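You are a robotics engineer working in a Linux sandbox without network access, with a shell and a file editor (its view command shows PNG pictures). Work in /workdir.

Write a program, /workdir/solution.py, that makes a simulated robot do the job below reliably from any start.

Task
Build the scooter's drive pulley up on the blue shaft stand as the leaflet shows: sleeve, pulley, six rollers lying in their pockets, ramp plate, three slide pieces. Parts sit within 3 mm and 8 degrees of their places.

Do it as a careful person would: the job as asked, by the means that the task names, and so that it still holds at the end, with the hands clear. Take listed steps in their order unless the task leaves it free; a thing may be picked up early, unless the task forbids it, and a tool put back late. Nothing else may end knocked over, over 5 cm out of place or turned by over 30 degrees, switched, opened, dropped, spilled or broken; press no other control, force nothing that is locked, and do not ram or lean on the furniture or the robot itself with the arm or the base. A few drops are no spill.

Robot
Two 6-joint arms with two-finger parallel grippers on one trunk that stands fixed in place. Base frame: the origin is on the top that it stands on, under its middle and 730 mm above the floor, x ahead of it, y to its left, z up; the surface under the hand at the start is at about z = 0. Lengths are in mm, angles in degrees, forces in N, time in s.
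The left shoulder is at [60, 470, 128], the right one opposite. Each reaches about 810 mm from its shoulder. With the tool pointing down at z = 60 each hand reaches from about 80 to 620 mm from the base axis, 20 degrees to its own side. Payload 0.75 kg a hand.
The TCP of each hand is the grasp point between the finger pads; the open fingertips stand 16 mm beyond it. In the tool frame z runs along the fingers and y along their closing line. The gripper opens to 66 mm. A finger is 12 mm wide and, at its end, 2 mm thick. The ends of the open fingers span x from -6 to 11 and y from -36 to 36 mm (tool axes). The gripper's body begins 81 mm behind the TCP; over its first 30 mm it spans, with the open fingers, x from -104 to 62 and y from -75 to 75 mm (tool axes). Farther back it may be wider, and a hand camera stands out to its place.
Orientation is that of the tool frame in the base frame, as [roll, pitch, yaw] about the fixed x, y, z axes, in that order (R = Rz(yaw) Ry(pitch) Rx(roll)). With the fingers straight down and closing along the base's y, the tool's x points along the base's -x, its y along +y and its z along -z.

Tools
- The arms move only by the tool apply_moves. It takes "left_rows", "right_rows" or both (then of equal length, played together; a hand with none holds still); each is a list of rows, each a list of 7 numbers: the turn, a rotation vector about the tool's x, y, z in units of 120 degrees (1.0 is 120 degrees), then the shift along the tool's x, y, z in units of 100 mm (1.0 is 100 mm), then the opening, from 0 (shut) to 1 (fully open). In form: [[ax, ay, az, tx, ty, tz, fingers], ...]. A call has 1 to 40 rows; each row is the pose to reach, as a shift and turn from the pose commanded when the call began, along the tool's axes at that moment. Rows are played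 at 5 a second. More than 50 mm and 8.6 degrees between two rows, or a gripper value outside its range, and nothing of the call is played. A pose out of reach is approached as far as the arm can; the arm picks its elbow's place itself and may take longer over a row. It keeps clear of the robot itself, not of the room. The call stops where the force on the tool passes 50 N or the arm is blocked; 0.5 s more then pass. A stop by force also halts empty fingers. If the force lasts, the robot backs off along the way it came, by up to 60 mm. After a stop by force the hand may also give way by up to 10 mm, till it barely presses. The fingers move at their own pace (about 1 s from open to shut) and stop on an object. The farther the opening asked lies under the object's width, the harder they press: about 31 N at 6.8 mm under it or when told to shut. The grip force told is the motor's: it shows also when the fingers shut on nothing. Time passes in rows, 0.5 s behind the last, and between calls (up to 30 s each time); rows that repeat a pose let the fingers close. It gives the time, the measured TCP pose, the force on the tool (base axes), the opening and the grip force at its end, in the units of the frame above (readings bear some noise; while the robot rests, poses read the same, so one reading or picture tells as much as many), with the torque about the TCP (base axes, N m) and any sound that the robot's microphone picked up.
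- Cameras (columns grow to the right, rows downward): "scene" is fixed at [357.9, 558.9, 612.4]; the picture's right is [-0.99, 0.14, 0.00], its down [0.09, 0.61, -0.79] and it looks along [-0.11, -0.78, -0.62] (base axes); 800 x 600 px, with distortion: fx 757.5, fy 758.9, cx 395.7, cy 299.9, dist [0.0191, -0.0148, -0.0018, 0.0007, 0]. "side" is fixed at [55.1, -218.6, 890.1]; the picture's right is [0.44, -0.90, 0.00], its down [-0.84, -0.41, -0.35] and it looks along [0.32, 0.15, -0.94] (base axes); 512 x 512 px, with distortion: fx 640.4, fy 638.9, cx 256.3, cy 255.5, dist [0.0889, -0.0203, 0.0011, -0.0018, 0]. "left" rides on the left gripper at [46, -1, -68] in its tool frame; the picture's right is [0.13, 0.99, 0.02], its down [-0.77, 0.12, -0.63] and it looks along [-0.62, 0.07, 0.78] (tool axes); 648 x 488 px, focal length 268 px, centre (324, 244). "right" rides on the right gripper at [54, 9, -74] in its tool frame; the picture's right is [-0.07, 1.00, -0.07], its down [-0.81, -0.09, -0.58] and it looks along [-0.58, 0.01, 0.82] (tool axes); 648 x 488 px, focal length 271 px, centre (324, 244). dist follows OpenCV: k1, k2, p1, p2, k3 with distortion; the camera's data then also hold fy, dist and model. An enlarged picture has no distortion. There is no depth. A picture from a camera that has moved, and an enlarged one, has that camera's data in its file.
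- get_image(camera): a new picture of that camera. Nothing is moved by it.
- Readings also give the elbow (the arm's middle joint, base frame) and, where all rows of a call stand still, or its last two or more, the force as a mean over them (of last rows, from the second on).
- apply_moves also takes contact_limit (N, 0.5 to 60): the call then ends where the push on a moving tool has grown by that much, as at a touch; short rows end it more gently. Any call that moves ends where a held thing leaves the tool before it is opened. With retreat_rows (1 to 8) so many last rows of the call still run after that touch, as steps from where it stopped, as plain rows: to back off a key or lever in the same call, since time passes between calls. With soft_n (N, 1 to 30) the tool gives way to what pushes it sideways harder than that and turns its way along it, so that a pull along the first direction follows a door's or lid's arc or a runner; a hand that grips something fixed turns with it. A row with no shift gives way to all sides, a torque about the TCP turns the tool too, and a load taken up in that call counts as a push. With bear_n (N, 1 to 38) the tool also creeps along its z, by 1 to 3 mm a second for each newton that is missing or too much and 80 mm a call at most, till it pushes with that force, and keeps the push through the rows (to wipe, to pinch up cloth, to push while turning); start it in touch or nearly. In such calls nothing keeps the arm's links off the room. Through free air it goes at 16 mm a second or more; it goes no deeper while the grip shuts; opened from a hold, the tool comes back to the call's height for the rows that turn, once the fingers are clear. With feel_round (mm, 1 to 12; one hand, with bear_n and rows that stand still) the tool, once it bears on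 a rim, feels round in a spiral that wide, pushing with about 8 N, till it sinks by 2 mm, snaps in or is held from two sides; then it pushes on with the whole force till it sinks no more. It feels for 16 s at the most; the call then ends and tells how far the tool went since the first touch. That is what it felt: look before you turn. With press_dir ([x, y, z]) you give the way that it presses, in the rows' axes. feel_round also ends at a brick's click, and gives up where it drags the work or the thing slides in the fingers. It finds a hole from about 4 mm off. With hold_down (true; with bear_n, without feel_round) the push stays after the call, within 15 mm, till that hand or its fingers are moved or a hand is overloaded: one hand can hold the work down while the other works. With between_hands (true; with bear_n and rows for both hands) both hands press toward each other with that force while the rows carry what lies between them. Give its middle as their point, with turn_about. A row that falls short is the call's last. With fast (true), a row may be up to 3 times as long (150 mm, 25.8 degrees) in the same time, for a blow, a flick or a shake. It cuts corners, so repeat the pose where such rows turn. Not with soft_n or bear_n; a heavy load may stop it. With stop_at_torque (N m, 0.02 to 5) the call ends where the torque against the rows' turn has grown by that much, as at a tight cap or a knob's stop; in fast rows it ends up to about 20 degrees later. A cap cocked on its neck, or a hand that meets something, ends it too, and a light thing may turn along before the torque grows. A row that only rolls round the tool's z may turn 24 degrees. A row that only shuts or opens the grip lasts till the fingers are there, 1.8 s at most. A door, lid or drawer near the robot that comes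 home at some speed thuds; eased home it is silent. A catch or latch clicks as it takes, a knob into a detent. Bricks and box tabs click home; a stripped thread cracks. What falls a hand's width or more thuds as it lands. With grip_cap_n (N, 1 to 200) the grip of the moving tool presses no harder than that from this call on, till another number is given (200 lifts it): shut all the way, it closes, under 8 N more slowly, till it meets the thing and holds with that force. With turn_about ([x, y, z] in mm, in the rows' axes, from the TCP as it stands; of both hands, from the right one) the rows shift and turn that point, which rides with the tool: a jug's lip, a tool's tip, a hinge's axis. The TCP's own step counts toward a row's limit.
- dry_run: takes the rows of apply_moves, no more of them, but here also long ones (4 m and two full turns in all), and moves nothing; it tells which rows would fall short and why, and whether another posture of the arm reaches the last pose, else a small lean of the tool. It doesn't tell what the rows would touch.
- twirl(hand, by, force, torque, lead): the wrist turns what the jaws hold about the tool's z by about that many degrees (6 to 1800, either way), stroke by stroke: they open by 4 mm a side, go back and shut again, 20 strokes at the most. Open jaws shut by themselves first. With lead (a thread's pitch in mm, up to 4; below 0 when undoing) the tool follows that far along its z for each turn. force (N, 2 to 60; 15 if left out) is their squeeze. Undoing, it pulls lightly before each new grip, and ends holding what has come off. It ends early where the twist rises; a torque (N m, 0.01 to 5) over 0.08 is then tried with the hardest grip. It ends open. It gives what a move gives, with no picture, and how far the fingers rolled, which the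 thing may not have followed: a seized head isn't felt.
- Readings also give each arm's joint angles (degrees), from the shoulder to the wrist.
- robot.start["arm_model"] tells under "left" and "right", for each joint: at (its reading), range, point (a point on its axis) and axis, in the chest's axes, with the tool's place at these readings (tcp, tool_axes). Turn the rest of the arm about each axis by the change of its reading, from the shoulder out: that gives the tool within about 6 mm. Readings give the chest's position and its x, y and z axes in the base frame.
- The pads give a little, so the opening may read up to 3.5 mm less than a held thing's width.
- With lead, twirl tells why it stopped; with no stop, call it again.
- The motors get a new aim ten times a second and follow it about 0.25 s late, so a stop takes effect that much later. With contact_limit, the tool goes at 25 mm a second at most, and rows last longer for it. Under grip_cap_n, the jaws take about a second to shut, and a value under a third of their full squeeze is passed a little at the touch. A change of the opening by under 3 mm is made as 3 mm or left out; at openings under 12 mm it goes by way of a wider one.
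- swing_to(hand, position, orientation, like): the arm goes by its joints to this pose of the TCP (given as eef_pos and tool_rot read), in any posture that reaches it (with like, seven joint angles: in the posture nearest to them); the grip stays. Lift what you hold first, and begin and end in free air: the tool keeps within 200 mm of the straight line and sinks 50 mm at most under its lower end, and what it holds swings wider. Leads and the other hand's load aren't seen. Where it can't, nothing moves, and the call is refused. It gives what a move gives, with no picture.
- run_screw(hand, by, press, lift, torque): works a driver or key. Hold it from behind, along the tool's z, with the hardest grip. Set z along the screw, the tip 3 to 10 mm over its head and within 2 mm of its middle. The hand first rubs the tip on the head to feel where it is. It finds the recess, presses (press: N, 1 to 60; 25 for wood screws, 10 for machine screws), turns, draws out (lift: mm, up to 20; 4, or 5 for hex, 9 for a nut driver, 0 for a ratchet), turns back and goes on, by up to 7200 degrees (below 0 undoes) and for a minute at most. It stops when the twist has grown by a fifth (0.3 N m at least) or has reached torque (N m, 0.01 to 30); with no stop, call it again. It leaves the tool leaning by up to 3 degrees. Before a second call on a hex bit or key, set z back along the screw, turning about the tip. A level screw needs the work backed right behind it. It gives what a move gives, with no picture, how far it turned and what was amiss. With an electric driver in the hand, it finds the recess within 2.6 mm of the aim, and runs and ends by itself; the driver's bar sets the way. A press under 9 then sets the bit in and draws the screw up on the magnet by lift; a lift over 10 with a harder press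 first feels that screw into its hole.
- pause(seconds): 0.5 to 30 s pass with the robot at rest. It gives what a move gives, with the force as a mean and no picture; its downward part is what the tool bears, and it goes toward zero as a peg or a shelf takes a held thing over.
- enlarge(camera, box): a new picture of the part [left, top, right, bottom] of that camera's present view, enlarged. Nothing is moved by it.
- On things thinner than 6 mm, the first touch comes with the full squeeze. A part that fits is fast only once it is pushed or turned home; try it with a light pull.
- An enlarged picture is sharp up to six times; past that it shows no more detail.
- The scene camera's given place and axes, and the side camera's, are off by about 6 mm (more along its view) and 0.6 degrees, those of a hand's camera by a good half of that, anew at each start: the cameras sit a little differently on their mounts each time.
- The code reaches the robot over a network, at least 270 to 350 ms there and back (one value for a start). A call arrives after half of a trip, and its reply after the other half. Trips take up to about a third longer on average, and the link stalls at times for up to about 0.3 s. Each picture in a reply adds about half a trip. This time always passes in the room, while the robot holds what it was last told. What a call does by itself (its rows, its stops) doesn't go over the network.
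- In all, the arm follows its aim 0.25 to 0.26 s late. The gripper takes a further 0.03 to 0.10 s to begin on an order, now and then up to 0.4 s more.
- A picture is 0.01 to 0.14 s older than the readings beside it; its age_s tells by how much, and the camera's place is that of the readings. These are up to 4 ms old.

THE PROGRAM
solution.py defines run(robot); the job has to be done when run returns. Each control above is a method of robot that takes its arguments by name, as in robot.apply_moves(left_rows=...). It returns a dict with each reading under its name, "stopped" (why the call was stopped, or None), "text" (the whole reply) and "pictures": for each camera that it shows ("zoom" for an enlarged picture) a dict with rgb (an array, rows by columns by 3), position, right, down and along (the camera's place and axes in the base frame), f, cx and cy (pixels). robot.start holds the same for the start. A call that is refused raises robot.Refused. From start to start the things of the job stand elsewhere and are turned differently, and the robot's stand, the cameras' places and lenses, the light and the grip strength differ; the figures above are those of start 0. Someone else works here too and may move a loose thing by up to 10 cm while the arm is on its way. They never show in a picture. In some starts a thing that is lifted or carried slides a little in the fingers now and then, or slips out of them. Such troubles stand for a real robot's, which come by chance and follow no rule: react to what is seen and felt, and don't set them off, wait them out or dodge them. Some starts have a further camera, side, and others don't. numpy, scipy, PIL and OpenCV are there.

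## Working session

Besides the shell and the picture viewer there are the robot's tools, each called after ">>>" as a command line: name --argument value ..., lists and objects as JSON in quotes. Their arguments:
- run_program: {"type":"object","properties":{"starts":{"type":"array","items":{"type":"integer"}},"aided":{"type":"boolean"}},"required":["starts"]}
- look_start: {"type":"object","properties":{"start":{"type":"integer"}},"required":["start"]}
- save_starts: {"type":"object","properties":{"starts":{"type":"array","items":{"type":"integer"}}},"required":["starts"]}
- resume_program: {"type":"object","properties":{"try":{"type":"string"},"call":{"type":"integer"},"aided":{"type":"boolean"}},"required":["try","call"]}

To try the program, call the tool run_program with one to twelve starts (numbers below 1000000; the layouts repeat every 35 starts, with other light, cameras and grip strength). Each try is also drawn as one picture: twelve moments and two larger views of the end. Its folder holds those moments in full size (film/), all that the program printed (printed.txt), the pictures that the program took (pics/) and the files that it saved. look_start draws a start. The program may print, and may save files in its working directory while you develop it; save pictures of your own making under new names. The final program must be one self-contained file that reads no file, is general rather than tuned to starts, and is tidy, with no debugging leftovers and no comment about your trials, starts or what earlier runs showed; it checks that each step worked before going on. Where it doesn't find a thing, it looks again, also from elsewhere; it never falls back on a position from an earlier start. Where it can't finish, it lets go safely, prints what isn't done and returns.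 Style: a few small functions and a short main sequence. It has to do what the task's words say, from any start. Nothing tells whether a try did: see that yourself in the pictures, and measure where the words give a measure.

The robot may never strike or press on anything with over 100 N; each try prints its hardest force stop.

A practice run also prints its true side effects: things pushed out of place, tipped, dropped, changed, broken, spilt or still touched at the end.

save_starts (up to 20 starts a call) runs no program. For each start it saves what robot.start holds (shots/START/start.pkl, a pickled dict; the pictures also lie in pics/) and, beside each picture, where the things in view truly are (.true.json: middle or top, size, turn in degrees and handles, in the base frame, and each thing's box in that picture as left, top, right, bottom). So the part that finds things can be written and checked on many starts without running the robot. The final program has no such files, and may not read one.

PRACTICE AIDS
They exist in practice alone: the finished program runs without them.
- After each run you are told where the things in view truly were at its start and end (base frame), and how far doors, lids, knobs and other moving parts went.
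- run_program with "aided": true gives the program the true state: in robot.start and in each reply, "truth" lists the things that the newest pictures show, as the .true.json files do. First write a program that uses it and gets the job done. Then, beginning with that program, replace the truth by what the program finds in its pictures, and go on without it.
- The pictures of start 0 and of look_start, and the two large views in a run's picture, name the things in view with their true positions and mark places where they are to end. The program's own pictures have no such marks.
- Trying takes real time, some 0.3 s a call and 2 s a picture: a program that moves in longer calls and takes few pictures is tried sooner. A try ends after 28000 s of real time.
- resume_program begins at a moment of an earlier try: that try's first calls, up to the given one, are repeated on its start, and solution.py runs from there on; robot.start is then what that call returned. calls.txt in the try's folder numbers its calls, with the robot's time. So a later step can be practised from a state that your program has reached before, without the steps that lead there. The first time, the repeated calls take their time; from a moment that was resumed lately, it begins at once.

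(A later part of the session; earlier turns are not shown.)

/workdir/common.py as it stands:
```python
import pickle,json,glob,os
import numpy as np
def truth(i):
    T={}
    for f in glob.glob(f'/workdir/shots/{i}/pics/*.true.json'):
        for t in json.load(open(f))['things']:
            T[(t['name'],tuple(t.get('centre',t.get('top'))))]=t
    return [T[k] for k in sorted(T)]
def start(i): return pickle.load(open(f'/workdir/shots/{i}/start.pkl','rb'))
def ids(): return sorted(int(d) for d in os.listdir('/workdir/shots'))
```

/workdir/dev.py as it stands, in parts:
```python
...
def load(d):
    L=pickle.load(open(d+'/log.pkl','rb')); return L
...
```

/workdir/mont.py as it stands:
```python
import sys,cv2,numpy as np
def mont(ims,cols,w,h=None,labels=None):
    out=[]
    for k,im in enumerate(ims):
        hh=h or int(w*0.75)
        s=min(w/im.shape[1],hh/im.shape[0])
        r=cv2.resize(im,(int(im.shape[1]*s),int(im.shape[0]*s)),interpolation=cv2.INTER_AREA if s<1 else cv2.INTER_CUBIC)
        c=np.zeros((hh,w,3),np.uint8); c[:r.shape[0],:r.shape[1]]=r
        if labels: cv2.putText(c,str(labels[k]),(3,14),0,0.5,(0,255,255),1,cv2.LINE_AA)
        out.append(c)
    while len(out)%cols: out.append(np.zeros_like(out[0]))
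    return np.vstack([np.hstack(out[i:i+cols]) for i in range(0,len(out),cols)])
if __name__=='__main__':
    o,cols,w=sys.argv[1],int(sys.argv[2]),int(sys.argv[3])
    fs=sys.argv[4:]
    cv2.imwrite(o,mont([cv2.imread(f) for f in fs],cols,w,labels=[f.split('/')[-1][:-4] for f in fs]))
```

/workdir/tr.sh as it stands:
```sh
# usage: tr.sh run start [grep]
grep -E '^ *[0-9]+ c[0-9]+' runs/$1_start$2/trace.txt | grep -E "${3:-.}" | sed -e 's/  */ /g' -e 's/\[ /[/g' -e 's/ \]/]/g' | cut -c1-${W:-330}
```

```bash
cd /workdir && cat src/i_handle.py src/j_job.py t/dbg.py
```

```text
# ---------------------------------------------------------------- taking and placing

def turned_about(part, axis, turns):
    """Copies of a part, turned about an outer axis through its centre."""
    return [Part(part.shape, pose(part.centre, axis * turn) @ pose(-part.centre) @ part.T) for turn in turns]


def how_it_lies(views, shape, spot, others):
    """A small part near a spot: in one of its resting poses if that fits well, else in any."""
    shifts = grid(span(10, 1.25), span(10, 1.25), [0])
    fit = locate(views, shape.lying(spot), shifts, certainty(5, 5), others, keep=10)
    if fit.score < 0.66:
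        ups = unit(np.vstack([ring(1, z, count)[:, 0] for z, count in ((0, 12), (0.6, 10), (-0.6, 10), (2, 6), (-2, 6))]))
        tumbled = locate(views, shape.lying(spot, list(ups), 20), shifts, certainty(5, 12), others, keep=30)
        fit = max(fit, tumbled, key=lambda fit: fit.score)
    return locate(views, [fit], grid(span(1, 1), span(1, 1), [0]), certainty(4, 5), others)


def inspect(bench, part):
    """Looks closely at a small part from two sides, to learn how it lies."""
    others, views = bench.assembly() * bench.on_stand(part), []
    arms = [min(bench.arms, key=lambda arm: length(arm.shoulder - part.centre))]
    spot = np.r_[part.centre[:2], max(bench.level, part.outline()[:, 2].min())]
    while len(views) < 2:
        arm = bench.visit(spot + 11 * Z, 150, arms, views)
        views.append(arm.look(spot + grid([-38, 38], [-38, 38], [0, 30])))
        views[-1].hide_all(other for other in others if other.shape is part.shape)
        spots = candidates(views[0].reduced(spot, 1.2), part.shape, spot + grid(span(24, 1.5), span(24, 1.5), [0]))
        if not spots:
            raise Trouble('it is no longer where it was')
        spot = min(spots, key=lambda near: length(near - spot))
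    seen = how_it_lies(views, part.shape, spot - 2 * Z, others)
    if seen.score < 0.5:
        raise Trouble('it is no longer where it was')
    part.T = seen.T


def back_off(arm, shift):
    """Draws a hand straight back, as far as it reaches that way."""
    goals = [nudged(arm.T, share * shift) for share in (1, 0.75, 0.5, 0.3)]
    goal = max(goals, key=lambda T: min(0, arm.slack(T)))
    arm.slide_to(goal)


def sight_loose(view, part):
    """Where a part lies that the hand is just about to take."""
    heights, spread = ([0], 0.25) if part.shape.small else (span(8, 4), 3)
    seen = locate([view], turned_about(part, Z, span(8, 4)), grid(span(12, 1), span(12, 1), heights),
                  certainty([4, 4, spread], 2))
    if seen.score < 0.5:
        raise Trouble('it is no longer where it was')
    return part.brought_to(seen.T)


def take(bench, shape, move):
    """Looks once more from just before the part, grips it and lifts it."""
    arm, hold, part = move.arm, move.hold, Part(shape, move.start.T)
    arm.opening = move.start.opening
    bench.travel(arm, move.start.T @ hold.T @ pose(-STAND_OFF * Z))
    aim = T = sight_loose(arm.look(part.surroundings(15)), part) @ hold.T
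    if min(arm.slack(T), arm.slack(nudged(T, 20 * Z))) < -2:
        raise Trouble('it is out of reach')
    arm.slide_to(T @ pose(-20 * Z), learn=0.5)
    for _ in range(3):
        arm.slide_to(aim, pace=0.4)
        miss = gap(arm.T, T)[:3]
        if length(miss) < 1.8:
            break
        aim = nudged(T, np.clip(0.5 * miss, -2, 2))
    if length(miss) < 4:
        arm.grip(0)
    if not -4 < arm.width - hold.width < 1.5:
        arm.grip(move.start.opening)
        back_off(arm, -STAND_OFF * T[:3, 2])
        raise Trouble('the fingers missed it')
    arm.held, arm.taken_at = Part(shape, nudged(inverse(hold.T), apply(inverse(arm.T), T[:3, 3]) * [1, 0, 1])), arm.T
    back_off(arm, 35 * Z)


def let_go(arm, rise):
    arm.drive([arm.q], learn=0)
    arm.held = None
    arm.grip(arm.width + 9)
    back_off(arm, rise * unit(Z - arm.T[:3, 2]))


def set_down(bench, arm, T):
    """Lowers the held part till the board, or the table beside it, bears it, and lets go. Gives the part."""
    bench.travel(arm, nudged(T, 25 * Z))
    arm.slide_to(nudged(T, 7 * Z), pace=0.4)
    for depth in (4, 4 + BOARD):
        arm.slide_to(nudged(T, -depth * Z), pace=0.3)
        if arm.T[2, 3] > T[2, 3] - depth + 2.5:
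            break
    bench.loose.append(Part(arm.held.shape, arm.T @ arm.held.T))
    let_go(arm, 35)
    return bench.loose[-1]


def sight_held(arm):
    """Measures how the held part sits in the fingers, where it can slide and swivel between the pads."""
    axes, part = arm.T[:3, :3], Part(arm.held.shape, arm.T @ arm.held.T)
    view = arm.look(part.surroundings(8))
    guesses = turned_about(part, axes[:, 1], [0] if part.shape is Roller else span(20, 4))
    if part.shape.small:
        view, depths, prior = View(view.rgb, view.f, view.middle, view.T), [0], ([2, 0.5, 0.6], [0.5, 4, 0.5])
    else:
        guesses, depths, prior = guesses + turned_about(part, Z, span(21, 6)), span(6, 2), ([2, 0.5, 2], [0.5, 4, 3])
    seen = locate([view], guesses, grid(span(8, 0.8), span(1, 0.5), depths) @ axes.T, certainty(*prior, axes), keep=8)
    if seen.score < 0.4:
        raise Trouble('it sits askew in the fingers')
    arm.held.T = inverse(arm.T) @ part.brought_to(seen.T)


def sight_assembly(bench, view, shifts=span(21, 1.5)):
    """Measures where the stand is. Once the pulley is on, its ribs give the stand's frame its yaw."""
    seen = mark = bench.landmark()
    others = [part for part in bench.assembly()[1:] if part.shape is not mark.shape]
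    prior = certainty([4, 4, 0.5], [0.4, 0.4, 3])
    for turns, shifts in (([0], shifts), (span(mark.shape.period / 2, 2), [0])):
        seen = locate([view], turned_about(seen, Z, turns), grid(shifts, shifts, [0]), prior, others, keep=5)
    if seen.score < 0.48:
        raise Trouble('the stand is no longer where it was')
    return mark.brought_to(seen.T) @ inverse(mark.T) @ bench.stand.T


def upright(T):
    """A sighting of the stand without its tilt, kept true at the height of the work."""
    return pose(apply(T, 50 * Z) - 50 * Z, Z * heading(T[:3, 0]))


def lookouts(bench, arm, T):
    """Poses near T from which the camera sees the assembly past the held part; one to each side of a big part."""
    view, room, mark = arm.view(arm.first_picture), Room(bench), bench.landmark()
    view.hide(apply(arm.T, arm.held.surroundings(2)))
    points = apply(mark.T, mark.edges_seen_from(mark.centre + 200 * Z).mean(1))
    sides, way = [np.arange(60, 220, 20), -np.arange(60, 220, 20)], 1000
    if arm.held.shape.small:
        sides, way, points = [span(40, 20)], 400, np.vstack([points, apply(T, arm.held.outline())])

    def merit(P):
        shown = view.shows(view.pixels(apply(arm.T @ inverse(P), points))).mean()
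        return min(shown, 0.75) - length(gap(P, T)) / way + min(0, arm.slack(P) - 1, room.for_hand(arm, P) - 8)

    start, level = above(bench, arm.held, T), pose(turn=Z * heading(T[:3, 0]))
    shifts = [apply(level, grid(span(90, 15), side, [0, 20, 45, 75, 110])) for side in sides]
    best = [max((nudged(start, shift) for shift in some), key=merit) for some in shifts]
    return [P for P in best if merit(P) > 0.1]


def take_aim(bench, arm, seat):
    """Measures the assembly and the held part with the same camera. Gives the hand's pose with the part seated."""
    sightings = []
    for T in lookouts(bench, arm, bench.stand.T @ seat @ inverse(arm.held.T)):
        bench.travel(arm, T)
        view = arm.look(bench.landmark().surroundings(8))
        view.hide(apply(arm.T, arm.held.surroundings(2)))
        with contextlib.suppress(Trouble):
            sightings.append(upright(sight_assembly(bench, view)))
    if not sightings:
        raise Trouble('the stand is no longer where it was')
    bench.stand.T = nudged(sightings[0], *gap(sightings[0], sightings[-1]).reshape(2, 3) / 2)
    sight_held(arm)
    T = bench.stand.T @ seat @ inverse(arm.held.T)
    if min(arm.slack(T), arm.slack(above(bench, arm.held, T))) < -2:
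        raise Trouble('its seat is out of reach')
    return T


def hover(arm, T):
    for learn in (0.5, 0.4, 0.3):
        arm.arrive(T, 10 * Z, learn)
        if length(gap(arm.T, T)[:2]) < 1:
            break


def sink(arm, T):
    """Lowers the held part in short, gentle steps till it is at T or catches. Gives how far short it is."""
    short = arm.T[2, 3] - T[2, 3]
    for _ in range(14):
        arm.slide_to(nudged(T, max(-3, short - 8) * Z), pace=0.3)
        before, short = short, arm.T[2, 3] - T[2, 3]
        if short < 1 or before - short < 2:
            break
    return short


def likeliest(misses):
    """Where beside its measured place a seat most likely is, given the spots at which the part has caught."""
    spots = grid(span(3.5, 0.25), span(3.5, 0.25), [0])
    odds = np.exp(-(length(spots) / 1.6) ** 2)
    for miss in misses:
        odds[length(spots - miss) < 1.1] *= 0.1
    return spots[(np.exp(-(length(spots[:, None] - spots) / 1.1) ** 2) @ odds).argmax()]


def fit_in(bench, arm, seat, depth):
    """Puts the held part into its seat. Where it catches, it is lifted, aimed anew and tried a little to one side."""
    misses = []
    while len(misses) < 7:
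        T = take_aim(bench, arm, seat)
        aim = nudged(T, likeliest(misses))
        bench.travel(arm, nudged(above(bench, arm.held, aim), 2 * Z))
        hover(arm, nudged(aim, (depth * Shape.scale + 5) * Z))
        if sink(arm, aim) < 3:
            bench.built.append(Part(arm.held.shape, seat))
            return let_go(arm, 45)
        misses.append(gap(T, arm.T)[:3] * [1, 1, 0])
        arm.slide_to(above(bench, arm.held, arm.T))
    raise Trouble('it does not go in')


# ---------------------------------------------------------------- the job

# seats: in the stand's frame; depth: how far a part sinks from its first touch; turn: how far
# it may be turned in its seat; release: where, from its seat, it is let go
Step = collections.namedtuple('Step', 'name shape seats depth turn release', defaults=[7, (0, 0, 0)])
STEPS = [
    Step('sleeve', Sleeve, [pose(10 * Z)], 54),
    Step('pulley', Pulley, [pose(10 * Z)], 54),
    Step('rollers', Roller, [pose(turn=Z * yaw) @ pose([29, 7.5, 32.75], X * 90) for yaw in range(30, 360, 60)],
         18, release=(1.8, 4.8, 0)),
    Step('ramp plate', Plate, [pose(46 * Z)], 18, turn=2.5),
    Step('slide pieces', Slide, [pose(turn=Z * yaw) @ pose([41.2, 0, 36]) for yaw in (0, 120, 240)], 18),
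]


def sized(T):
    return pose(T[:3, 3] * Shape.scale, T[:3, :3])


def sight_step(bench, step, view, *shifts):
    """Measures where the stand is, whether it bears the expected parts of a step, none of them or all."""
    earlier = [part for part in bench.built if part.shape is not step.shape]
    for built in (bench.built, earlier, earlier + [Part(step.shape, sized(seat)) for seat in step.seats]):
        supposed = copy.copy(bench)
        supposed.built = built
        with contextlib.suppress(Trouble):
            return sight_assembly(supposed, view, *shifts)
    raise Trouble('the stand is not to be seen')


def views_of_assembly(bench, step):
    """Two close views, their cameras posed by the assembly itself. If that has moved, it is searched for."""
    views = []
    for _ in range(5):
        arm = bench.visit(bench.stand.centre + 15 * Z, 185, earlier=views)
        view = arm.look(apply(bench.stand.T, np.vstack([ring(70, 0), ring(62, 62)])[:, 0]))
        try:
            frame = sight_step(bench, step, view)
        except Trouble:
            views, view = [], bench.visit(bench.stand.centre, 300, earlier=[view]).look()
            bench.stand.T = upright(sight_step(bench, step, view, span(130, 2)))
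            continue
        bench.stand.T = bench.stand.T if views else upright(frame)
        views.append(View(view.rgb, view.f, view.middle, bench.stand.T @ inverse(frame) @ view.T, view.free))
        if len(views) == 2:
            return views
    raise Trouble('the stand is not to be seen')


def find_stray(bench, step, views):
    """A part of a step that lies on the assembly but not in a seat, in a list."""
    others = bench.assembly()
    for view in views:
        view.hide_all(part for part in others if part.shape is step.shape)
    heights = Part(step.shape, sized(step.seats[0])).outline()[:, 2].min() + np.arange(8, step.depth, 8)
    cells = bench.stand.T[:3, 3] + grid(span(54, 2), span(54, 2), heights)
    strays = find_parts([views[0].reduced(cells.mean(0), 1.5)], step.shape, cells)[:2]
    if step.shape.small:
        strays = [how_it_lies(views, step.shape, part.centre - 10 * Z, others) for part in strays]
    return [part for part in strays if bench.on_stand(part) and part.score > 0.55 + 0.05 * bench.failures_at(part)][:1]


def empty_seats(bench, step):
    """Looks at the stand, notes which of a step's parts sit as they should, and gives the other seats."""
    views, empty = views_of_assembly(bench, step), []
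    bench.built = [part for part in bench.built if part.shape is not step.shape]
    others, shifts = bench.assembly(), grid(span(2, 1), span(2, 1), [0])
    for seat in map(sized, step.seats):
        ideal = Part(step.shape, bench.stand.T @ seat)
        seen = locate(views, turned_about(ideal, Z, span(6, 3)), shifts, certainty(1.5, 2), others)
        shift, turn = seen.misfit(ideal.T)
        if seen.score > 0.5 and shift < 2.7 and turn < step.turn:
            bench.built.append(Part(step.shape, seat))
        else:
            empty.append(seat)
    if len(empty) > sum(part.shape is step.shape for part in bench.loose):
        bench.loose += find_stray(bench, step, views)
    return empty


def missing(bench):
    return {step.shape: len(step.seats) - sum(part.shape is step.shape for part in bench.built) for step in STEPS}


def next_part(bench, shape):
    """A loose part: one astray on the stand, else the one with the most room. It is searched for if none is known."""
    for wider in (0, 60, 140, None):
        parts = [part for part in bench.loose if part.shape is shape]
        if parts:
            return max(parts, key=lambda p: (bench.on_stand(p), min(Room(bench, p).from_parts(p.centre[None]))))
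        if wider is None:
            raise Trouble('none is to be seen')
        survey(bench, missing(bench), wider)


def bring(bench, step, seats):
    """Brings one part to an empty seat, by way of a free spot where it needs another grip or hand."""
    part = next_part(bench, step.shape)
    if step.shape is Pulley:
        seats = [seats[0] @ pose(turn=Z * yaw) for yaw in range(0, 60, 15)]
    for regrip in (4, 6, 8, 12, 20):
        try:
            if step.shape.small:
                inspect(bench, part)
            move = plan(bench, part, [seat @ pose(step.release) for seat in seats], regrip)
            take(bench, step.shape, move)
        except Trouble:
            bench.failures.append(part.centre)
            raise
        finally:
            bench.loose.remove(part)
        if move.final:
            return fit_in(bench, move.arm, inverse(bench.stand.T) @ move.end.T, step.depth)
        part = set_down(bench, move.arm, move.end.T @ inverse(move.arm.held.T))


def free_hands(bench):
    """Raises the hands, and puts what they still hold back where it came from."""
    for arm in bench.arms:
        with contextlib.suppress(Trouble):
            back_off(arm, max(0, bench.level + 130 - arm.T[2, 3]) * Z)
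            if arm.held:
                set_down(bench, arm, arm.taken_at)


def assemble(bench):
    """Works through the steps. After trouble with a step's first part, the step before it is checked again."""
    done = 0
    for _ in range(34):
        step, seats = STEPS[done], ()
        try:
            seats = empty_seats(bench, step)
            if seats:
                bring(bench, step, seats)
            else:
                done += 1
        except Trouble as trouble:
            print(f'{step.name}: {trouble}')
            free_hands(bench)
            done -= done > 0 and len(seats) == len(step.seats)
        if done == len(STEPS):
            return


def run(robot):
    bench = Bench(robot)
    try:
        calibrate(bench, robot.start['pictures'])
        survey(bench, missing(bench))
        assemble(bench)
    except (Trouble, robot.Refused) as trouble:
        print('Stopped:', trouble)
    free_hands(bench)
    for arm in bench.arms:
        with contextlib.suppress(Trouble):
            bench.park(arm)
    undone = [step.name for step in STEPS if missing(bench)[step.shape]]
    print('Not done: ' + ', '.join(undone) if undone else 'The pulley is built.')


# ---- development tracing
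import pickle,time,traceback
np.set_printoptions(suppress=True,linewidth=200,precision=1)
LIMIT=1700; LOG=[]; CALLS=[]; _out=open('trace.txt','w'); _S=dict(t=0,calls=0,stack=[],bench=None)
def _say(*a): print('%4d c%d p%d'%(_S['t'],_S['calls'],len(LOG)-1),' '*len(_S['stack']),*a,file=_out,flush=True)
def _d(p): return f"{p.shape.__name__} {p.centre} yaw {heading(p.T[:3,0] if p.shape.period else p.T[:3,2]):.1f} tilt {angle(p.T[:3,2],Z):.1f}"
class _Robot:
    def __init__(s,r): s.r=r; s.start=r.start; s.Refused=r.Refused
    def __getattr__(s,n):
        def f(**k):
            if _S['t']>LIMIT: raise RuntimeError('time limit')
            r=getattr(s.r,n)(**k); _S['calls']+=1; _S['t']=r.get('time',_S['t']); _S['truth']=r.get('truth'); _S['reply']=r; CALLS.append((n,_S['stack'][:],{a:b for a,b in r.items() if a not in('pictures','text','truth')},[(A.aim,A.sag) for A in _S['bench'].arms]))
            if r.get('stopped'): _say('STOPPED',r['stopped'])
            return r
        return f
_view=Arm.view
def _v(arm,p):
    v=_view(arm,p); v.n=len(LOG); B=_S['bench']
    LOG.append(dict(tag='/'.join(_S['stack']),side=arm.side,rgb=cv2.imencode('.png',v.rgb)[1],f=v.f,middle=v.middle,T=v.T,tool=arm.T,motors=arm.motors,width=arm.width,scale=Shape.scale,truth=_S.get('truth'),fits=[],
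        held=arm.held and (arm.held.shape.__name__,arm.held.T),stand=B.stand and B.stand.T,leaflet=B.leaflet and B.leaflet.T,built=[(p.shape.__name__,p.T) for p in B.built],loose=[(p.shape.__name__,p.T) for p in B.loose])); return v
Arm.view=_v
_init=Bench.__init__
def _i(s,r): _S['bench']=s; _init(s,r)
Bench.__init__=_i
def _wrap(name,after=None,owner=None):
    f=getattr(owner,name) if owner else globals()[name]
    def g(*a,**k):
        _S['stack'].append(name); t=time.process_time()
        try: r=f(*a,**k)
        except Trouble as e:
            if not hasattr(e,'said'): e.said=1; _say('TROUBLE',name,e)
            raise
        finally: _S['stack'].pop()
        m=after(r,*a,**k) if after else ''
        if m is not None: _say(name,m,'(%.0fs)'%(time.process_time()-t) if time.process_time()-t>3 else '')
        return r
    setattr(owner,name,g) if owner else globals().__setitem__(name,g)
def _loc(r,views,guesses,*a,**k):
    for v,f in zip(views,r.fits):
        if hasattr(v,'n') or 'sight_held' in _S['stack']: LOG[getattr(v,'n',-1)]['fits'].append((f.shape.__name__,f.T,f.score))
    if not {'survey','calibrate','find_parts'}&set(_S['stack']): return f"{_d(r)} score {r.score:.2f} moved {r.centre-guesses[0].centre}"
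_wrap('locate',_loc)
_wrap('solve_calibration',lambda r,*a:f'{r[0][24:]} {r[1]:.2f} {r[0][:6]} {r[0][12:18]}')
_wrap('survey',lambda r,b,*a,**k:'; '.join(f'{p.shape.__name__[:3]} {p.centre.round()} {getattr(p,"rank",0):.2f}' for p in b.loose)+f' spot {b.spots[0]}')
_wrap('plan',lambda m,*a:f'{m.arm.side} final={m.final} cost {m.cost:.1f}={m.start.cost:.1f}+{m.end.cost:.1f} w {m.hold.width:.0f} open {m.start.opening:.0f} lean {angle((m.start.T@m.hold.T)[:3,2],-Z):.0f},{angle((m.end.T@m.hold.T)[:3,2],-Z):.0f}')
_wrap('grip',lambda r,a,o:f'{o:.1f} -> {a.width}',Arm)
_wrap('slide_to',lambda r,a,T,**k:f'{gap(T,a.T)}' if not {'back_off','sink'}&set(_S['stack']) else None,Arm)
_wrap('arrive',lambda r,a,T,*b,**k:f'{gap(T,a.T)}',Arm)
_sl=Arm.slide_to
def _slide(a,T,**k):
    _sl(a,T,**k)
    if _S['stack'][-1:]==['sink']: _S['push'].append('%s%.0fN'%(gap(_S['goal'],a.T)[:3],_S['reply'][a.side+'_force'][2]))
Arm.slide_to=_slide
_ph=sink
def sink(arm,T,*a,**k): _S['goal']=T; _S['push']=[]; return _ph(arm,T,*a,**k)
_wrap('sink',lambda r,*a,**k:'%.1f '%r+' '.join(_S['push'][-4:]))
_sh=sight_held
def sight_held(arm,*a):
    b=Part(arm.held.shape,arm.held.T); r=_sh(arm,*a); _say('in hand',arm.held.centre-b.centre,gap(b.T,arm.held.T)[3:]); return r
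_wrap('empty_seats',lambda r,b,s:f'{s.name} {len(r)} '+' '.join(f'STRAY {_d(p)} {getattr(p,"rank",0):.2f}' for p in b.loose if b.on_stand(p)))
for _n in 'calibrate inspect take set_down fit_in sight_held sight_assembly back_off free_hands bring views_of_assembly find_parts find_stray'.split(): _wrap(_n,lambda *a,**k:None)
_run=run
def run(robot):
    try: _run(_Robot(robot))
    except Exception: print(traceback.format_exc()[-200:]); _say(traceback.format_exc())
    finally: pickle.dump(LOG,open('log.pkl','wb')); pickle.dump(CALLS,open('calls.pkl','wb'))
```

```bash
cd /workdir && ls runs | tail -20 && cat t/show.py t/replay.py dev.py && W=220 sh tr.sh 015 4 'empty_seats|TROUBLE|plan|survey' | tail -60
```

```text
012_start57
012_start59
012_start61
012_start62
013_start0
013_start1
013_start2
013_start3
014_start0
014_start1
014_start2
014_start3
015_start0
015_start22
015_start3
015_start4
015_start5
015_start6
015_start7
015_start8
# usage: show.py run start:pic[,pic..] ...   -> v/show.png
exec(open("/workdir/dev.py").read())
import os
ims=[]; size=int(os.environ.get('S',640)); crop=int(os.environ.get('C',0))
for a in sys.argv[2:]:
    s,ps=a.split(':'); L=load(f'runs/{sys.argv[1]}_start{s}')
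    for p in ps.split(','):
        raw=p.endswith('r'); l=L[int(p.rstrip('r'))]; Shape.scale=l['scale']; v=view_of(l)
        parts=[] if raw else [Part(globals()[n],T) for n,T,sc in l['fits']]
        im=draw(v,parts,crop=crop,size=size,gamma=float(os.environ.get('G',.7)))
        cv2.putText(im,f"{s}:{p} "+' '.join('%.2f'%f[2] for f in l['fits']),(4,14),0,.45,(0,255,255),1); ims.append(im)
n=int(os.environ.get('N',2)); h=max(i.shape[0] for i in ims); w=max(i.shape[1] for i in ims)
M=np.zeros((h*-(-len(ims)//n),w*min(n,len(ims)),3),np.uint8)
for k,i in enumerate(ims): M[k//n*h:k//n*h+i.shape[0],k%n*w:k%n*w+i.shape[1]]=i
cv2.imwrite('v/show.png',M)
# replay.py kinds run:start ...
exec(open("/workdir/dev.py").read())
G=globals(); _locate=locate; LAST=[]
def locate(*a,**k): r=_locate(*a,**k); LAST.append(r); return r
def bench_at(l):
    B=Bench.__new__(Bench); B.stand=Part(Stand,l['stand']); B.built=[Part(G[n],T) for n,T in l['built']]; B.loose=[Part(G[n],T) for n,T in l['loose']]; B.leaflet=Part(Leaflet,l['leaflet']); return B
def attempt(f,*a):
    try: return f(*a)
    except Trouble: return None
def tr(l,name,near):
    c=[t for t in l['truth'] or [] if name in t['name']]
    return min(c,key=lambda t:length(np.array(t['centre'])-near)) if c else {}
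NAME=dict(Roller='roller',Slide='slide',Sleeve='sleeve',Pulley='drive',Plate='ramp',ClosedPulley='drive',Stand='stand',SleevedStand='stand')
def d(p,l):
    t=tr(l,NAME[p.shape.__name__],p.centre)
    return f"{p.shape.__name__[:6]} {p.score:.2f} err {(p.centre-t.get('centre',np.nan)).round(1)} yaw {heading(p.T[:3,0]):.1f}/{t.get('yaw')} tilt {angle(p.T[:3,2],Z):.1f}"
import os
IMS=[]; size=int(os.environ.get('S',220))
def crop(v,P,label):
    u=v.pixels(P.outline()); c=(u.min(0)+u.max(0))/2; h=np.ptp(u,axis=0).max()*.6; z=size/(2*h); M=np.array([[z,0,size/2-z*c[0]],[0,z,size/2-z*c[1]]])
    b=cv2.warpAffine((255*(v.rgb[...,::-1]/255)**.55).astype(np.uint8),M,(size,size),flags=cv2.INTER_CUBIC)
    for q in v.trace(apply(P.T,P.edges_seen_from(v.eye)))[0]: cv2.circle(b,tuple(((M@np.r_[q,1])*16).astype(int).tolist()),14,(0,255,0),-1,cv2.LINE_AA,4)
    cv2.putText(b,label,(4,14),0,.45,(0,255,255),1); return b
def sheet(ims,name='v/show.png'):
    n=1320//size; M=np.zeros((size*-(-len(ims)//n),size*min(n,len(ims)),3),np.uint8)
    for k,i in enumerate(ims): M[k//n*size:k//n*size+size,k%n*size:k%n*size+size]=i
    cv2.imwrite(name,M)
if __name__=='__main__':
  kinds=sys.argv[1]
  for a in sys.argv[2:]:
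    r,s=a.split(':'); L=load(f'runs/{r}_start{s}')
    for i,l in enumerate(L):
        Shape.scale=l['scale']; tag=l['tag'].split('/')[-1]; old=l['fits'][-1] if l['fits'] else None; t0=time.time(); LAST.clear(); x=''
        if 'i' in kinds and tag=='inspect' and L[i-1]['tag']==l['tag'] and old and (old[0]=='Slide' or 'R' in kinds):
            B=bench_at(l); V=[view_of(L[i-1]),view_of(l)]; part=min([p for p in B.loose if p.shape.__name__==old[0]],key=lambda p:length(p.T[:3,3]-old[1][:3,3]))
            spot=np.r_[part.centre[:2],max(B.level,part.outline()[:,2].min())]
            sp=candidates(V[0].reduced(spot,1.2),part.shape,spot+grid(span(24,1.5),span(24,1.5),[-2])); spot=min(sp,key=lambda n:length(n-spot))
            attempt(how_it_lies,V,part.shape,spot,[]); x=f'spot {(LAST[-1].centre-spot).round()}'
        elif 't' in kinds and tag=='take' and (old[0]=='Slide' or 'R' in kinds): attempt(sight_loose,view_of(l),Part(G[old[0]],old[1]))
        elif 'h' in kinds and tag=='sight_held' and (l['held'][0]=='Slide' or 'R' in kinds):
            class A: T=l['tool']; held=Part(G[l['held'][0]],l['held'][1]); look=lambda p:view_of(l)
            b=Part(A.held.shape,A.held.T); attempt(sight_held,A); x=f'in hand {(A.held.centre-b.centre).round(1)} {gap(b.T,A.held.T)[3:].round(1)}'
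        elif 'a' in kinds and tag in('fit_in','empty_seats') and len(l['built'])>1: attempt(sight_assembly,bench_at(l),view_of(l)); old=l['fits'][0]
        if LAST: IMS.append(crop(view_of(l),LAST[-1].fits[-1],f'{s}:{i} {LAST[-1].score:.2f}'))
        if LAST: print(s,i,tag[:7],d(LAST[-1],l),'was %.2f'%old[2] if old else '',x,'%.0fs'%(time.time()-t0),flush=True)
  sheet(IMS,os.environ.get('O','v/show.png'))
# offline helpers
import sys,pickle,glob,time; sys.path.insert(0,'/workdir')
for _f in sorted(glob.glob('/workdir/src/[a-y]_*.py')): exec(compile(open(_f).read(),_f,'exec'))
from mont import mont
import common
np.set_printoptions(suppress=True,linewidth=200,precision=2)
def camT(c): return pose(c['position'],Rotation.from_matrix(np.array([c['right'],c['down'],c['along']]).T).as_matrix())
def draw(view,parts,others=(),crop=True,size=600,gamma=.7,pad=15):
    U=[view.trace(apply(p.T,p.edges_seen_from(view.eye,others)))[0] for p in parts]
    im=(255*(view.rgb[...,::-1]/255)**gamma).astype(np.uint8); im[view.free<.5]=im[view.free<.5]*[1,.8,.8]+[0,0,0]
    lo=np.zeros(2,int)
    if crop and U:
        u=np.vstack(U); lo=np.clip(u.min(0)-pad,0,[600,440]).astype(int); hi=np.maximum(u.max(0)+pad,lo+20).astype(int); im=im[lo[1]:hi[1],lo[0]:hi[0]]
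    z=size/max(im.shape[:2]); im=cv2.resize(im,None,fx=z,fy=z,interpolation=cv2.INTER_CUBIC)
    for u in U:
        if not len(u): continue
        ok=sample(view.free,u[None])[0]>.99
        for p in (u[ok]-lo+.5)*z-.5: cv2.circle(im,tuple((p*16).astype(int).tolist()),20,(0,255,0),-1,cv2.LINE_AA,4)
    return im
def load(d):
    L=pickle.load(open(d+'/log.pkl','rb')); return L
def mkarms(i=0):
    class R: start=common.start(i)
    return {s:Arm(R,s) for s in('left','right')}
ARMS=mkarms()
def view_of(l,cal=None,mounts=None):
    k=int(l['side']=='right'); A=ARMS[l['side']]; T=l['T']
    if cal is not None: tool=A.forward(l['motors']+cal['x'][12*k:12*k+6]); T=tool@cal['mounts'][k]
    else: tool=l['tool'] if 'tool' in l else T@inverse(mounts[k])
    v=View(cv2.imdecode(l['rgb'],1),l['f'],l['middle'],T); v.motors=l['motors']; v.tool=tool
    for s in(1,-1): v.hide(apply(tool,finger(l['width'])*[1,s,1]))
    return v
 239 c56 p20 survey Pul [228. 180. 24.] 0.89; Pla [414. -108. 9.] 0.89; Rol [200. -63. 12.] 1.07; Rol [255. -168. 12.] 1.00; Rol [254. -130. 12.] 0.99; Rol [333. 209. 12.] 0.95; Rol [251. -66. 12.] 0.92; Rol [199. -133. 
 281 c60 p22 empty_seats sleeve 1 
 292 c64 p24 plan left final=True cost 0.0=0.0+0.0 w 23 open 35 lean 0,0 
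 354 c90 p30 empty_seats sleeve 0 
 365 c94 p32 empty_seats pulley 1 
 365 c94 p32 plan left final=True cost 0.0=0.0+0.0 w 36 open 48 lean 0,0 
 448 c123 p38 empty_seats pulley 0 
 458 c127 p40 empty_seats rollers 6 
 489 c134 p42 plan right final=True cost 1.0=0.0+1.0 w 14 open 26 lean 3,0 
 564 c159 p48 empty_seats rollers 5 (3s)
 579 c163 p50 plan right final=True cost 1.0=0.0+1.0 w 14 open 26 lean 1,0 
 645 c187 p56 empty_seats rollers 4 (3s)
 671 c193 p58 plan left final=True cost 1.0=0.0+1.0 w 14 open 26 lean 1,0 
 727 c215 p64 empty_seats rollers 3 (3s)
 760 c222 p66 plan right final=True cost 1.0=0.0+1.0 w 14 open 26 lean 2,0 
 817 c244 p72 empty_seats rollers 2 (4s)
 838 c249 p74 plan right final=True cost 1.0=0.0+1.0 w 14 open 26 lean 1,0 
 896 c271 p80 empty_seats rollers 2 STRAY Roller [290. 23.5 34.6] yaw -61.2 tilt 98.4 0.00 (11s)
 936 c278 p82 plan left final=True cost 11.0=10.0+1.0 w 14 open 26 lean 3,0 
 998 c304 p88 empty_seats rollers 1 (4s)
1028 c310 p90 plan right final=True cost 3.4=2.4+1.0 w 14 open 21 lean 30,0 
1098 c336 p96 empty_seats rollers 0 (3s)
1112 c340 p98 empty_seats ramp plate 1 
1112 c340 p98 plan right final=True cost 0.5=0.5+0.0 w 29 open 41 lean 0,0 
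1192 c367 p105 empty_seats ramp plate 0 
1205 c371 p107 empty_seats slide pieces 3 (4s)
1229 c377 p109 plan left final=True cost 1.0=0.0+1.0 w 19 open 31 lean 0,0 
1298 c401 p115 empty_seats slide pieces 2 (3s)
1327 c407 p117 plan right final=True cost 1.0=0.0+1.0 w 19 open 31 lean 1,0 
1460 c462 p132 empty_seats slide pieces 1 (3s)
1491 c469 p134 plan left final=True cost 1.4=0.5+1.0 w 19 open 31 lean 10,10 
1551 c491 p140 empty_seats slide pieces 3 STRAY Slide [252.7 50.5 41.9] yaw 115.9 tilt 0.3 0.00 (41s)
1594 c495 p142 plan right final=False cost 25.6=10.2+0.9 w 22 open 34 lean 11,21 (5s)
1637 c499 p143 TROUBLE take it is no longer where it was
1651 c505 p145 empty_seats ramp plate 1 STRAY Plate [265.8 12.1 53.6] yaw 114.0 tilt 0.4 0.70 (3s)
1651 c505 p145 plan left final=True cost 0.5=0.5+0.0 w 29 open 41 lean 0,0 
1680 c510 p146 TROUBLE take it is no longer where it was
1693 c516 p148 empty_seats rollers 6 (4s)
```

```bash
cd /workdir && W=260 sh tr.sh 015 4 | awk '$1>=1520 && $1<=1652' | head -70; python3 t/show.py 015 4:139,140,139r,140r
```

```text
1526 c480 p138 arrive [-0.6 -0.8 0.7 -0. 0.1 -0.1] 
1533 c484 p138 sink -1.8 [-0.9 -0. 16.5]2N [-0.5 0.2 8.9]3N [-0.5 -0.3 2.1]2N [0.2 -0.6 -1.8]7N 
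1536 c486 p138 grip 27.4 -> 27.3 
1545 c489 p139 locate Pulley [266.8 11.9 34.1] yaw -10.9 tilt 0.0 score 0.87 moved [-0.2 -1.1 -0.1] 
1545 c489 p139 locate Pulley [266.7 11.9 34.] yaw -17.4 tilt 0.1 score 0.91 moved [-0. -0. -0.1] 
1551 c491 p140 locate Pulley [267.4 11.9 34.2] yaw -16.8 tilt 0.3 score 0.71 moved [0.7 0. 0.2] 
1551 c491 p140 locate Pulley [267.3 11.8 34.4] yaw -24.8 tilt 0.5 score 0.82 moved [-0.1 -0.1 0.2] 
1551 c491 p140 locate Slide [305. 1. 47.8] yaw -12.1 tilt 3.0 score 0.22 moved [0.6 0.9 -1.] 
1551 c491 p140 locate Slide [256.7 50.2 49.1] yaw 106.2 tilt 0.2 score 0.33 moved [-1.4 -0.2 0.3] 
1551 c491 p140 locate Slide [239.3 -16.8 43.2] yaw -135.2 tilt 3.4 score 0.37 moved [1.6 -2. -5.6] 
1551 c491 p140 locate Slide [242. -19.7 51.8] yaw -123.9 tilt 4.1 score 0.54 moved [-0.1 -2.3 -5.9] 
1551 c491 p140 locate Slide [240.1 -16.5 64.9] yaw 47.3 tilt 59.6 score 0.48 moved [-2. 0.9 11.2] (15s)
1551 c491 p140 locate Slide [241.1 -20. 52.9] yaw -122.4 tilt 7.3 score 0.50 moved [-0.8 -0.3 1.1] 
1551 c491 p140 locate Slide [252.6 50. 42.9] yaw 117.4 tilt 1.2 score 0.65 moved [-1.3 0.7 -7.] 
1551 c491 p140 locate Slide [258.7 53.8 43.2] yaw 108.8 tilt 57.7 score 0.59 moved [4.8 4.5 -2.7] (13s)
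1551 c491 p140 locate Slide [252.7 50.5 41.9] yaw 115.9 tilt 0.3 score 0.63 moved [0.1 0.5 -0.9] 
1551 c491 p140 empty_seats slide pieces 3 STRAY Slide [252.7 50.5 41.9] yaw 115.9 tilt 0.3 0.00 (41s)
1594 c495 p142 locate Slide [250.4 63.9 33.5] yaw -70.8 tilt 83.4 score 0.43 moved [-2.3 5.8 -6.4] 
1594 c495 p142 locate Slide [251.4 54.3 42.1] yaw -145.9 tilt 87.7 score 0.55 moved [-1.3 -3.7 6.1] (13s)
1594 c495 p142 locate Slide [250.5 53.7 40.1] yaw -145.7 tilt 89.9 score 0.50 moved [-0.9 -0.6 -1.9] 
1594 c495 p142 plan right final=False cost 25.6=10.2+0.9 w 22 open 34 lean 11,21 (5s)
1637 c499 p143 locate Slide [249.3 48.4 40.] yaw -146.0 tilt 90.2 score 0.32 moved [-1.2 -5.3 -0.1] 
1637 c499 p143 TROUBLE take it is no longer where it was
1644 c503 p144 locate Pulley [266.1 11.6 33.9] yaw -16.1 tilt 0.0 score 0.59 moved [-0.6 -0.3 -0.] 
1644 c503 p144 locate Pulley [266. 11.7 33.9] yaw -0.4 tilt 0.0 score 0.69 moved [-0.1 0.1 -0.1] 
1651 c505 p145 locate Pulley [266.2 11.9 34.1] yaw 1.3 tilt 0.0 score 0.63 moved [0.2 0.2 0.2] 
1651 c505 p145 locate Pulley [266.2 11.8 34.3] yaw -19.6 tilt 0.0 score 0.72 moved [-0. -0.1 0.2] 
1651 c505 p145 locate Plate [265.8 12. 53.7] yaw -6.2 tilt 0.1 score 0.61 moved [-0.2 0.3 0.2] 
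1651 c505 p145 empty_seats ramp plate 1 STRAY Plate [265.8 12.1 53.6] yaw 114.0 tilt 0.4 0.70 (3s)
1651 c505 p145 plan left final=True cost 0.5=0.5+0.0 w 29 open 41 lean 0,0 
```

View /workdir/v/show.png

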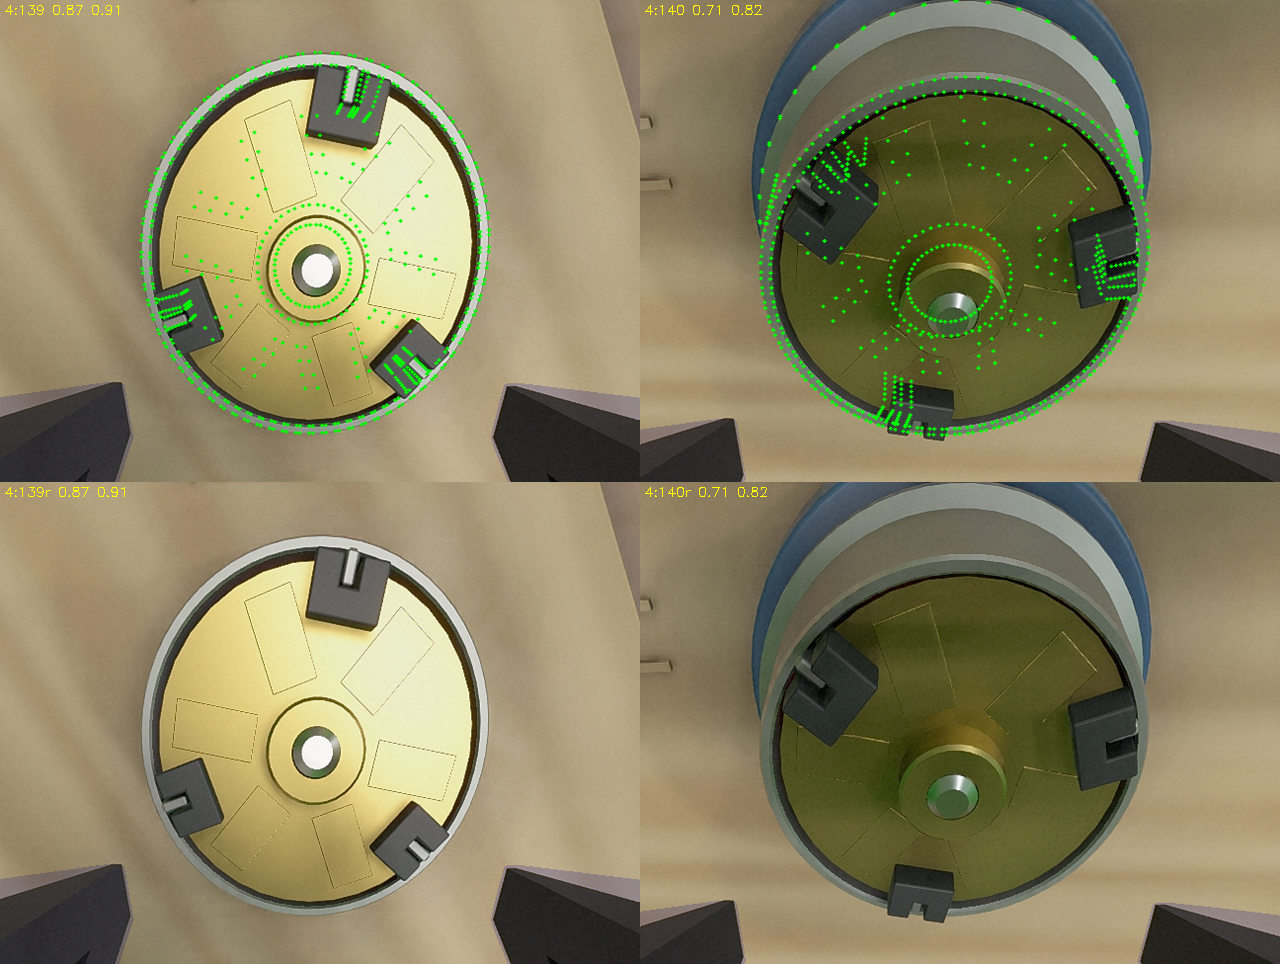

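```bash
cd /workdir && W=200 sh tr.sh 015 8 | tail -12; cat runs/015_start8/printed.txt | tail; tail -5 runs/015_start8/calls.txt | cut -c1-250; python3 - <<'E'
import pickle,numpy as np
np.set_printoptions(suppress=True,linewidth=200,precision=1)
C=pickle.load(open('/workdir/runs/015_start8/calls.pkl','rb'))
for i,c in list(enumerate(C))[-9:]:
    r=c[2]; print(i,c[0],c[1],r.get('left_joint angles'),r.get('right_joint angles'),c[3][0][0],c[3][1][0])
E
```

```text
 887 c260 p77 plan right final=False cost 5.0=0.0+0.0 w 18 open 30 lean 1,0 (3s)
 905 c263 p78 locate Roller [310.6 -68.4 10.5] yaw 110.8 tilt 88.4 score 0.68 moved [0.8 -1.8 0.1] 
 908 c264 p78 slide_to [-1.1 0.6 -0.2 -0.3 0.1 -0.3] 
 910 c265 p78 slide_to [0.1 -0.8 -0.6 0.2 0. -0.1] 
 911 c266 p78 grip 0.0 -> 17.4 
 929 c270 p78 slide_to [-0.2 -0.2 -1. -0.1 -0.2 0.4] 
 931 c271 p78 slide_to [0.7 -0.4 0.3 -0.1 -0.2 0.1] 
 933 c272 p78 slide_to [0.5 1. 3.1 0.1 -0.1 -0.] 
 935 c274 p78 grip 26.4 -> 26.4 
 943 c279 p80 locate Roller [150.3 -28.5 3.1] yaw 179.5 tilt 92.0 score 0.82 moved [-1.8 3.4 -6.2] 
 943 c279 p80 locate Roller [150.3 -28.5 2.7] yaw 179.5 tilt 92.1 score 0.82 moved [-0. 0. -0.4] 
 943 c279 p80 plan left final=True cost 1.0=0.0+1.0 w 14 open 26 lean 2,0 
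Stopped: row 1 steps farther than a row can; nothing moved
Not done: rollers, ramp plate, slide pieces
280 947.3 s apply_moves
281 950.9 s apply_moves
282 952.4 s apply_moves
283 957.5 s apply_moves
284 958.6 s apply_moves
275 apply_moves ['bring', 'inspect'] [11.1, -5.0, 0.0, 85.8, -0.6, 93.5, 161.2] [84.5, 20.0, 0.0, 93.0, -7.8, 66.5, -89.4] [ -11.4   -5.6   84.9    1.8   94.  -161.7] [  77.2   22.9   90.8    4.2   64.3 -101.2]
276 enlarge ['bring', 'inspect'] None None [ -11.4   -5.6   84.9    1.8   94.  -161.7] [ 84.7  18.8  93.   -6.9  66.8 -89.7]
277 apply_moves ['bring', 'inspect'] [11.1, -5.0, 0.0, 85.8, -0.6, 93.5, 161.2] [85.7, 21.4, 0.0, 91.7, -9.8, 68.4, -86.5] [ -11.4   -5.6   84.9    1.8   94.  -161.7] [ 84.7  18.8  93.   -6.9  66.8 -89.7]
278 enlarge ['bring', 'inspect'] None None [ -11.4   -5.6   84.9    1.8   94.  -161.7] [ 98.   36.8  77.  -30.   88.2 -52.7]
279 apply_moves ['free_hands', 'back_off', 'slide_to'] [11.1, -5.0, 0.0, 85.8, -0.6, 93.5, 161.2] [85.7, 21.4, 0.0, 91.7, -9.8, 68.4, -86.5] [ -11.4   -5.6   84.9    1.8   94.  -161.7] [ 98.   36.8  77.  -30.   88.2 -52.7]
280 apply_moves ['free_hands', 'back_off', 'slide_to'] [11.1, -5.0, 0.0, 85.8, -0.6, 93.5, 161.2] [66.4, 21.0, 0.0, 81.9, 18.7, 82.5, -131.3] [ -11.4   -5.6   85.1    1.7   93.8 -161.7] [ 98.   36.8  77.  -30.   88.2 -52.7]
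281 apply_moves [] [11.4, -4.5, 0.0, 85.3, -0.8, 94.2, 161.2] [66.4, 21.0, 0.0, 81.9, 18.7, 82.5, -131.3] [ -11.4   -5.6   85.1    1.7   93.8 -161.7] [ 86.9  17.7  83.5  -9.   79.4 -88.5]
282 apply_moves [] [11.4, -4.5, 0.0, 85.3, -0.8, 94.2, 161.2] [37.4, 66.4, 0.0, 14.6, 34.5, 123.6, -142.9] [ -12.3   -4.2   84.5    2.    94.5 -161.7] [ 86.9  17.7  83.5  -9.   79.4 -88.5]
283 apply_moves [] [11.4, -4.5, 0.0, 85.3, -0.8, 94.2, 161.2] [36.3, 66.7, 0.0, 14.2, 34.5, 123.7, -142.6] [ -12.3   -4.2   84.5    2.    94.5 -161.7] [  41.5    8.9   82.5   11.5   89.4 -130.5]
```

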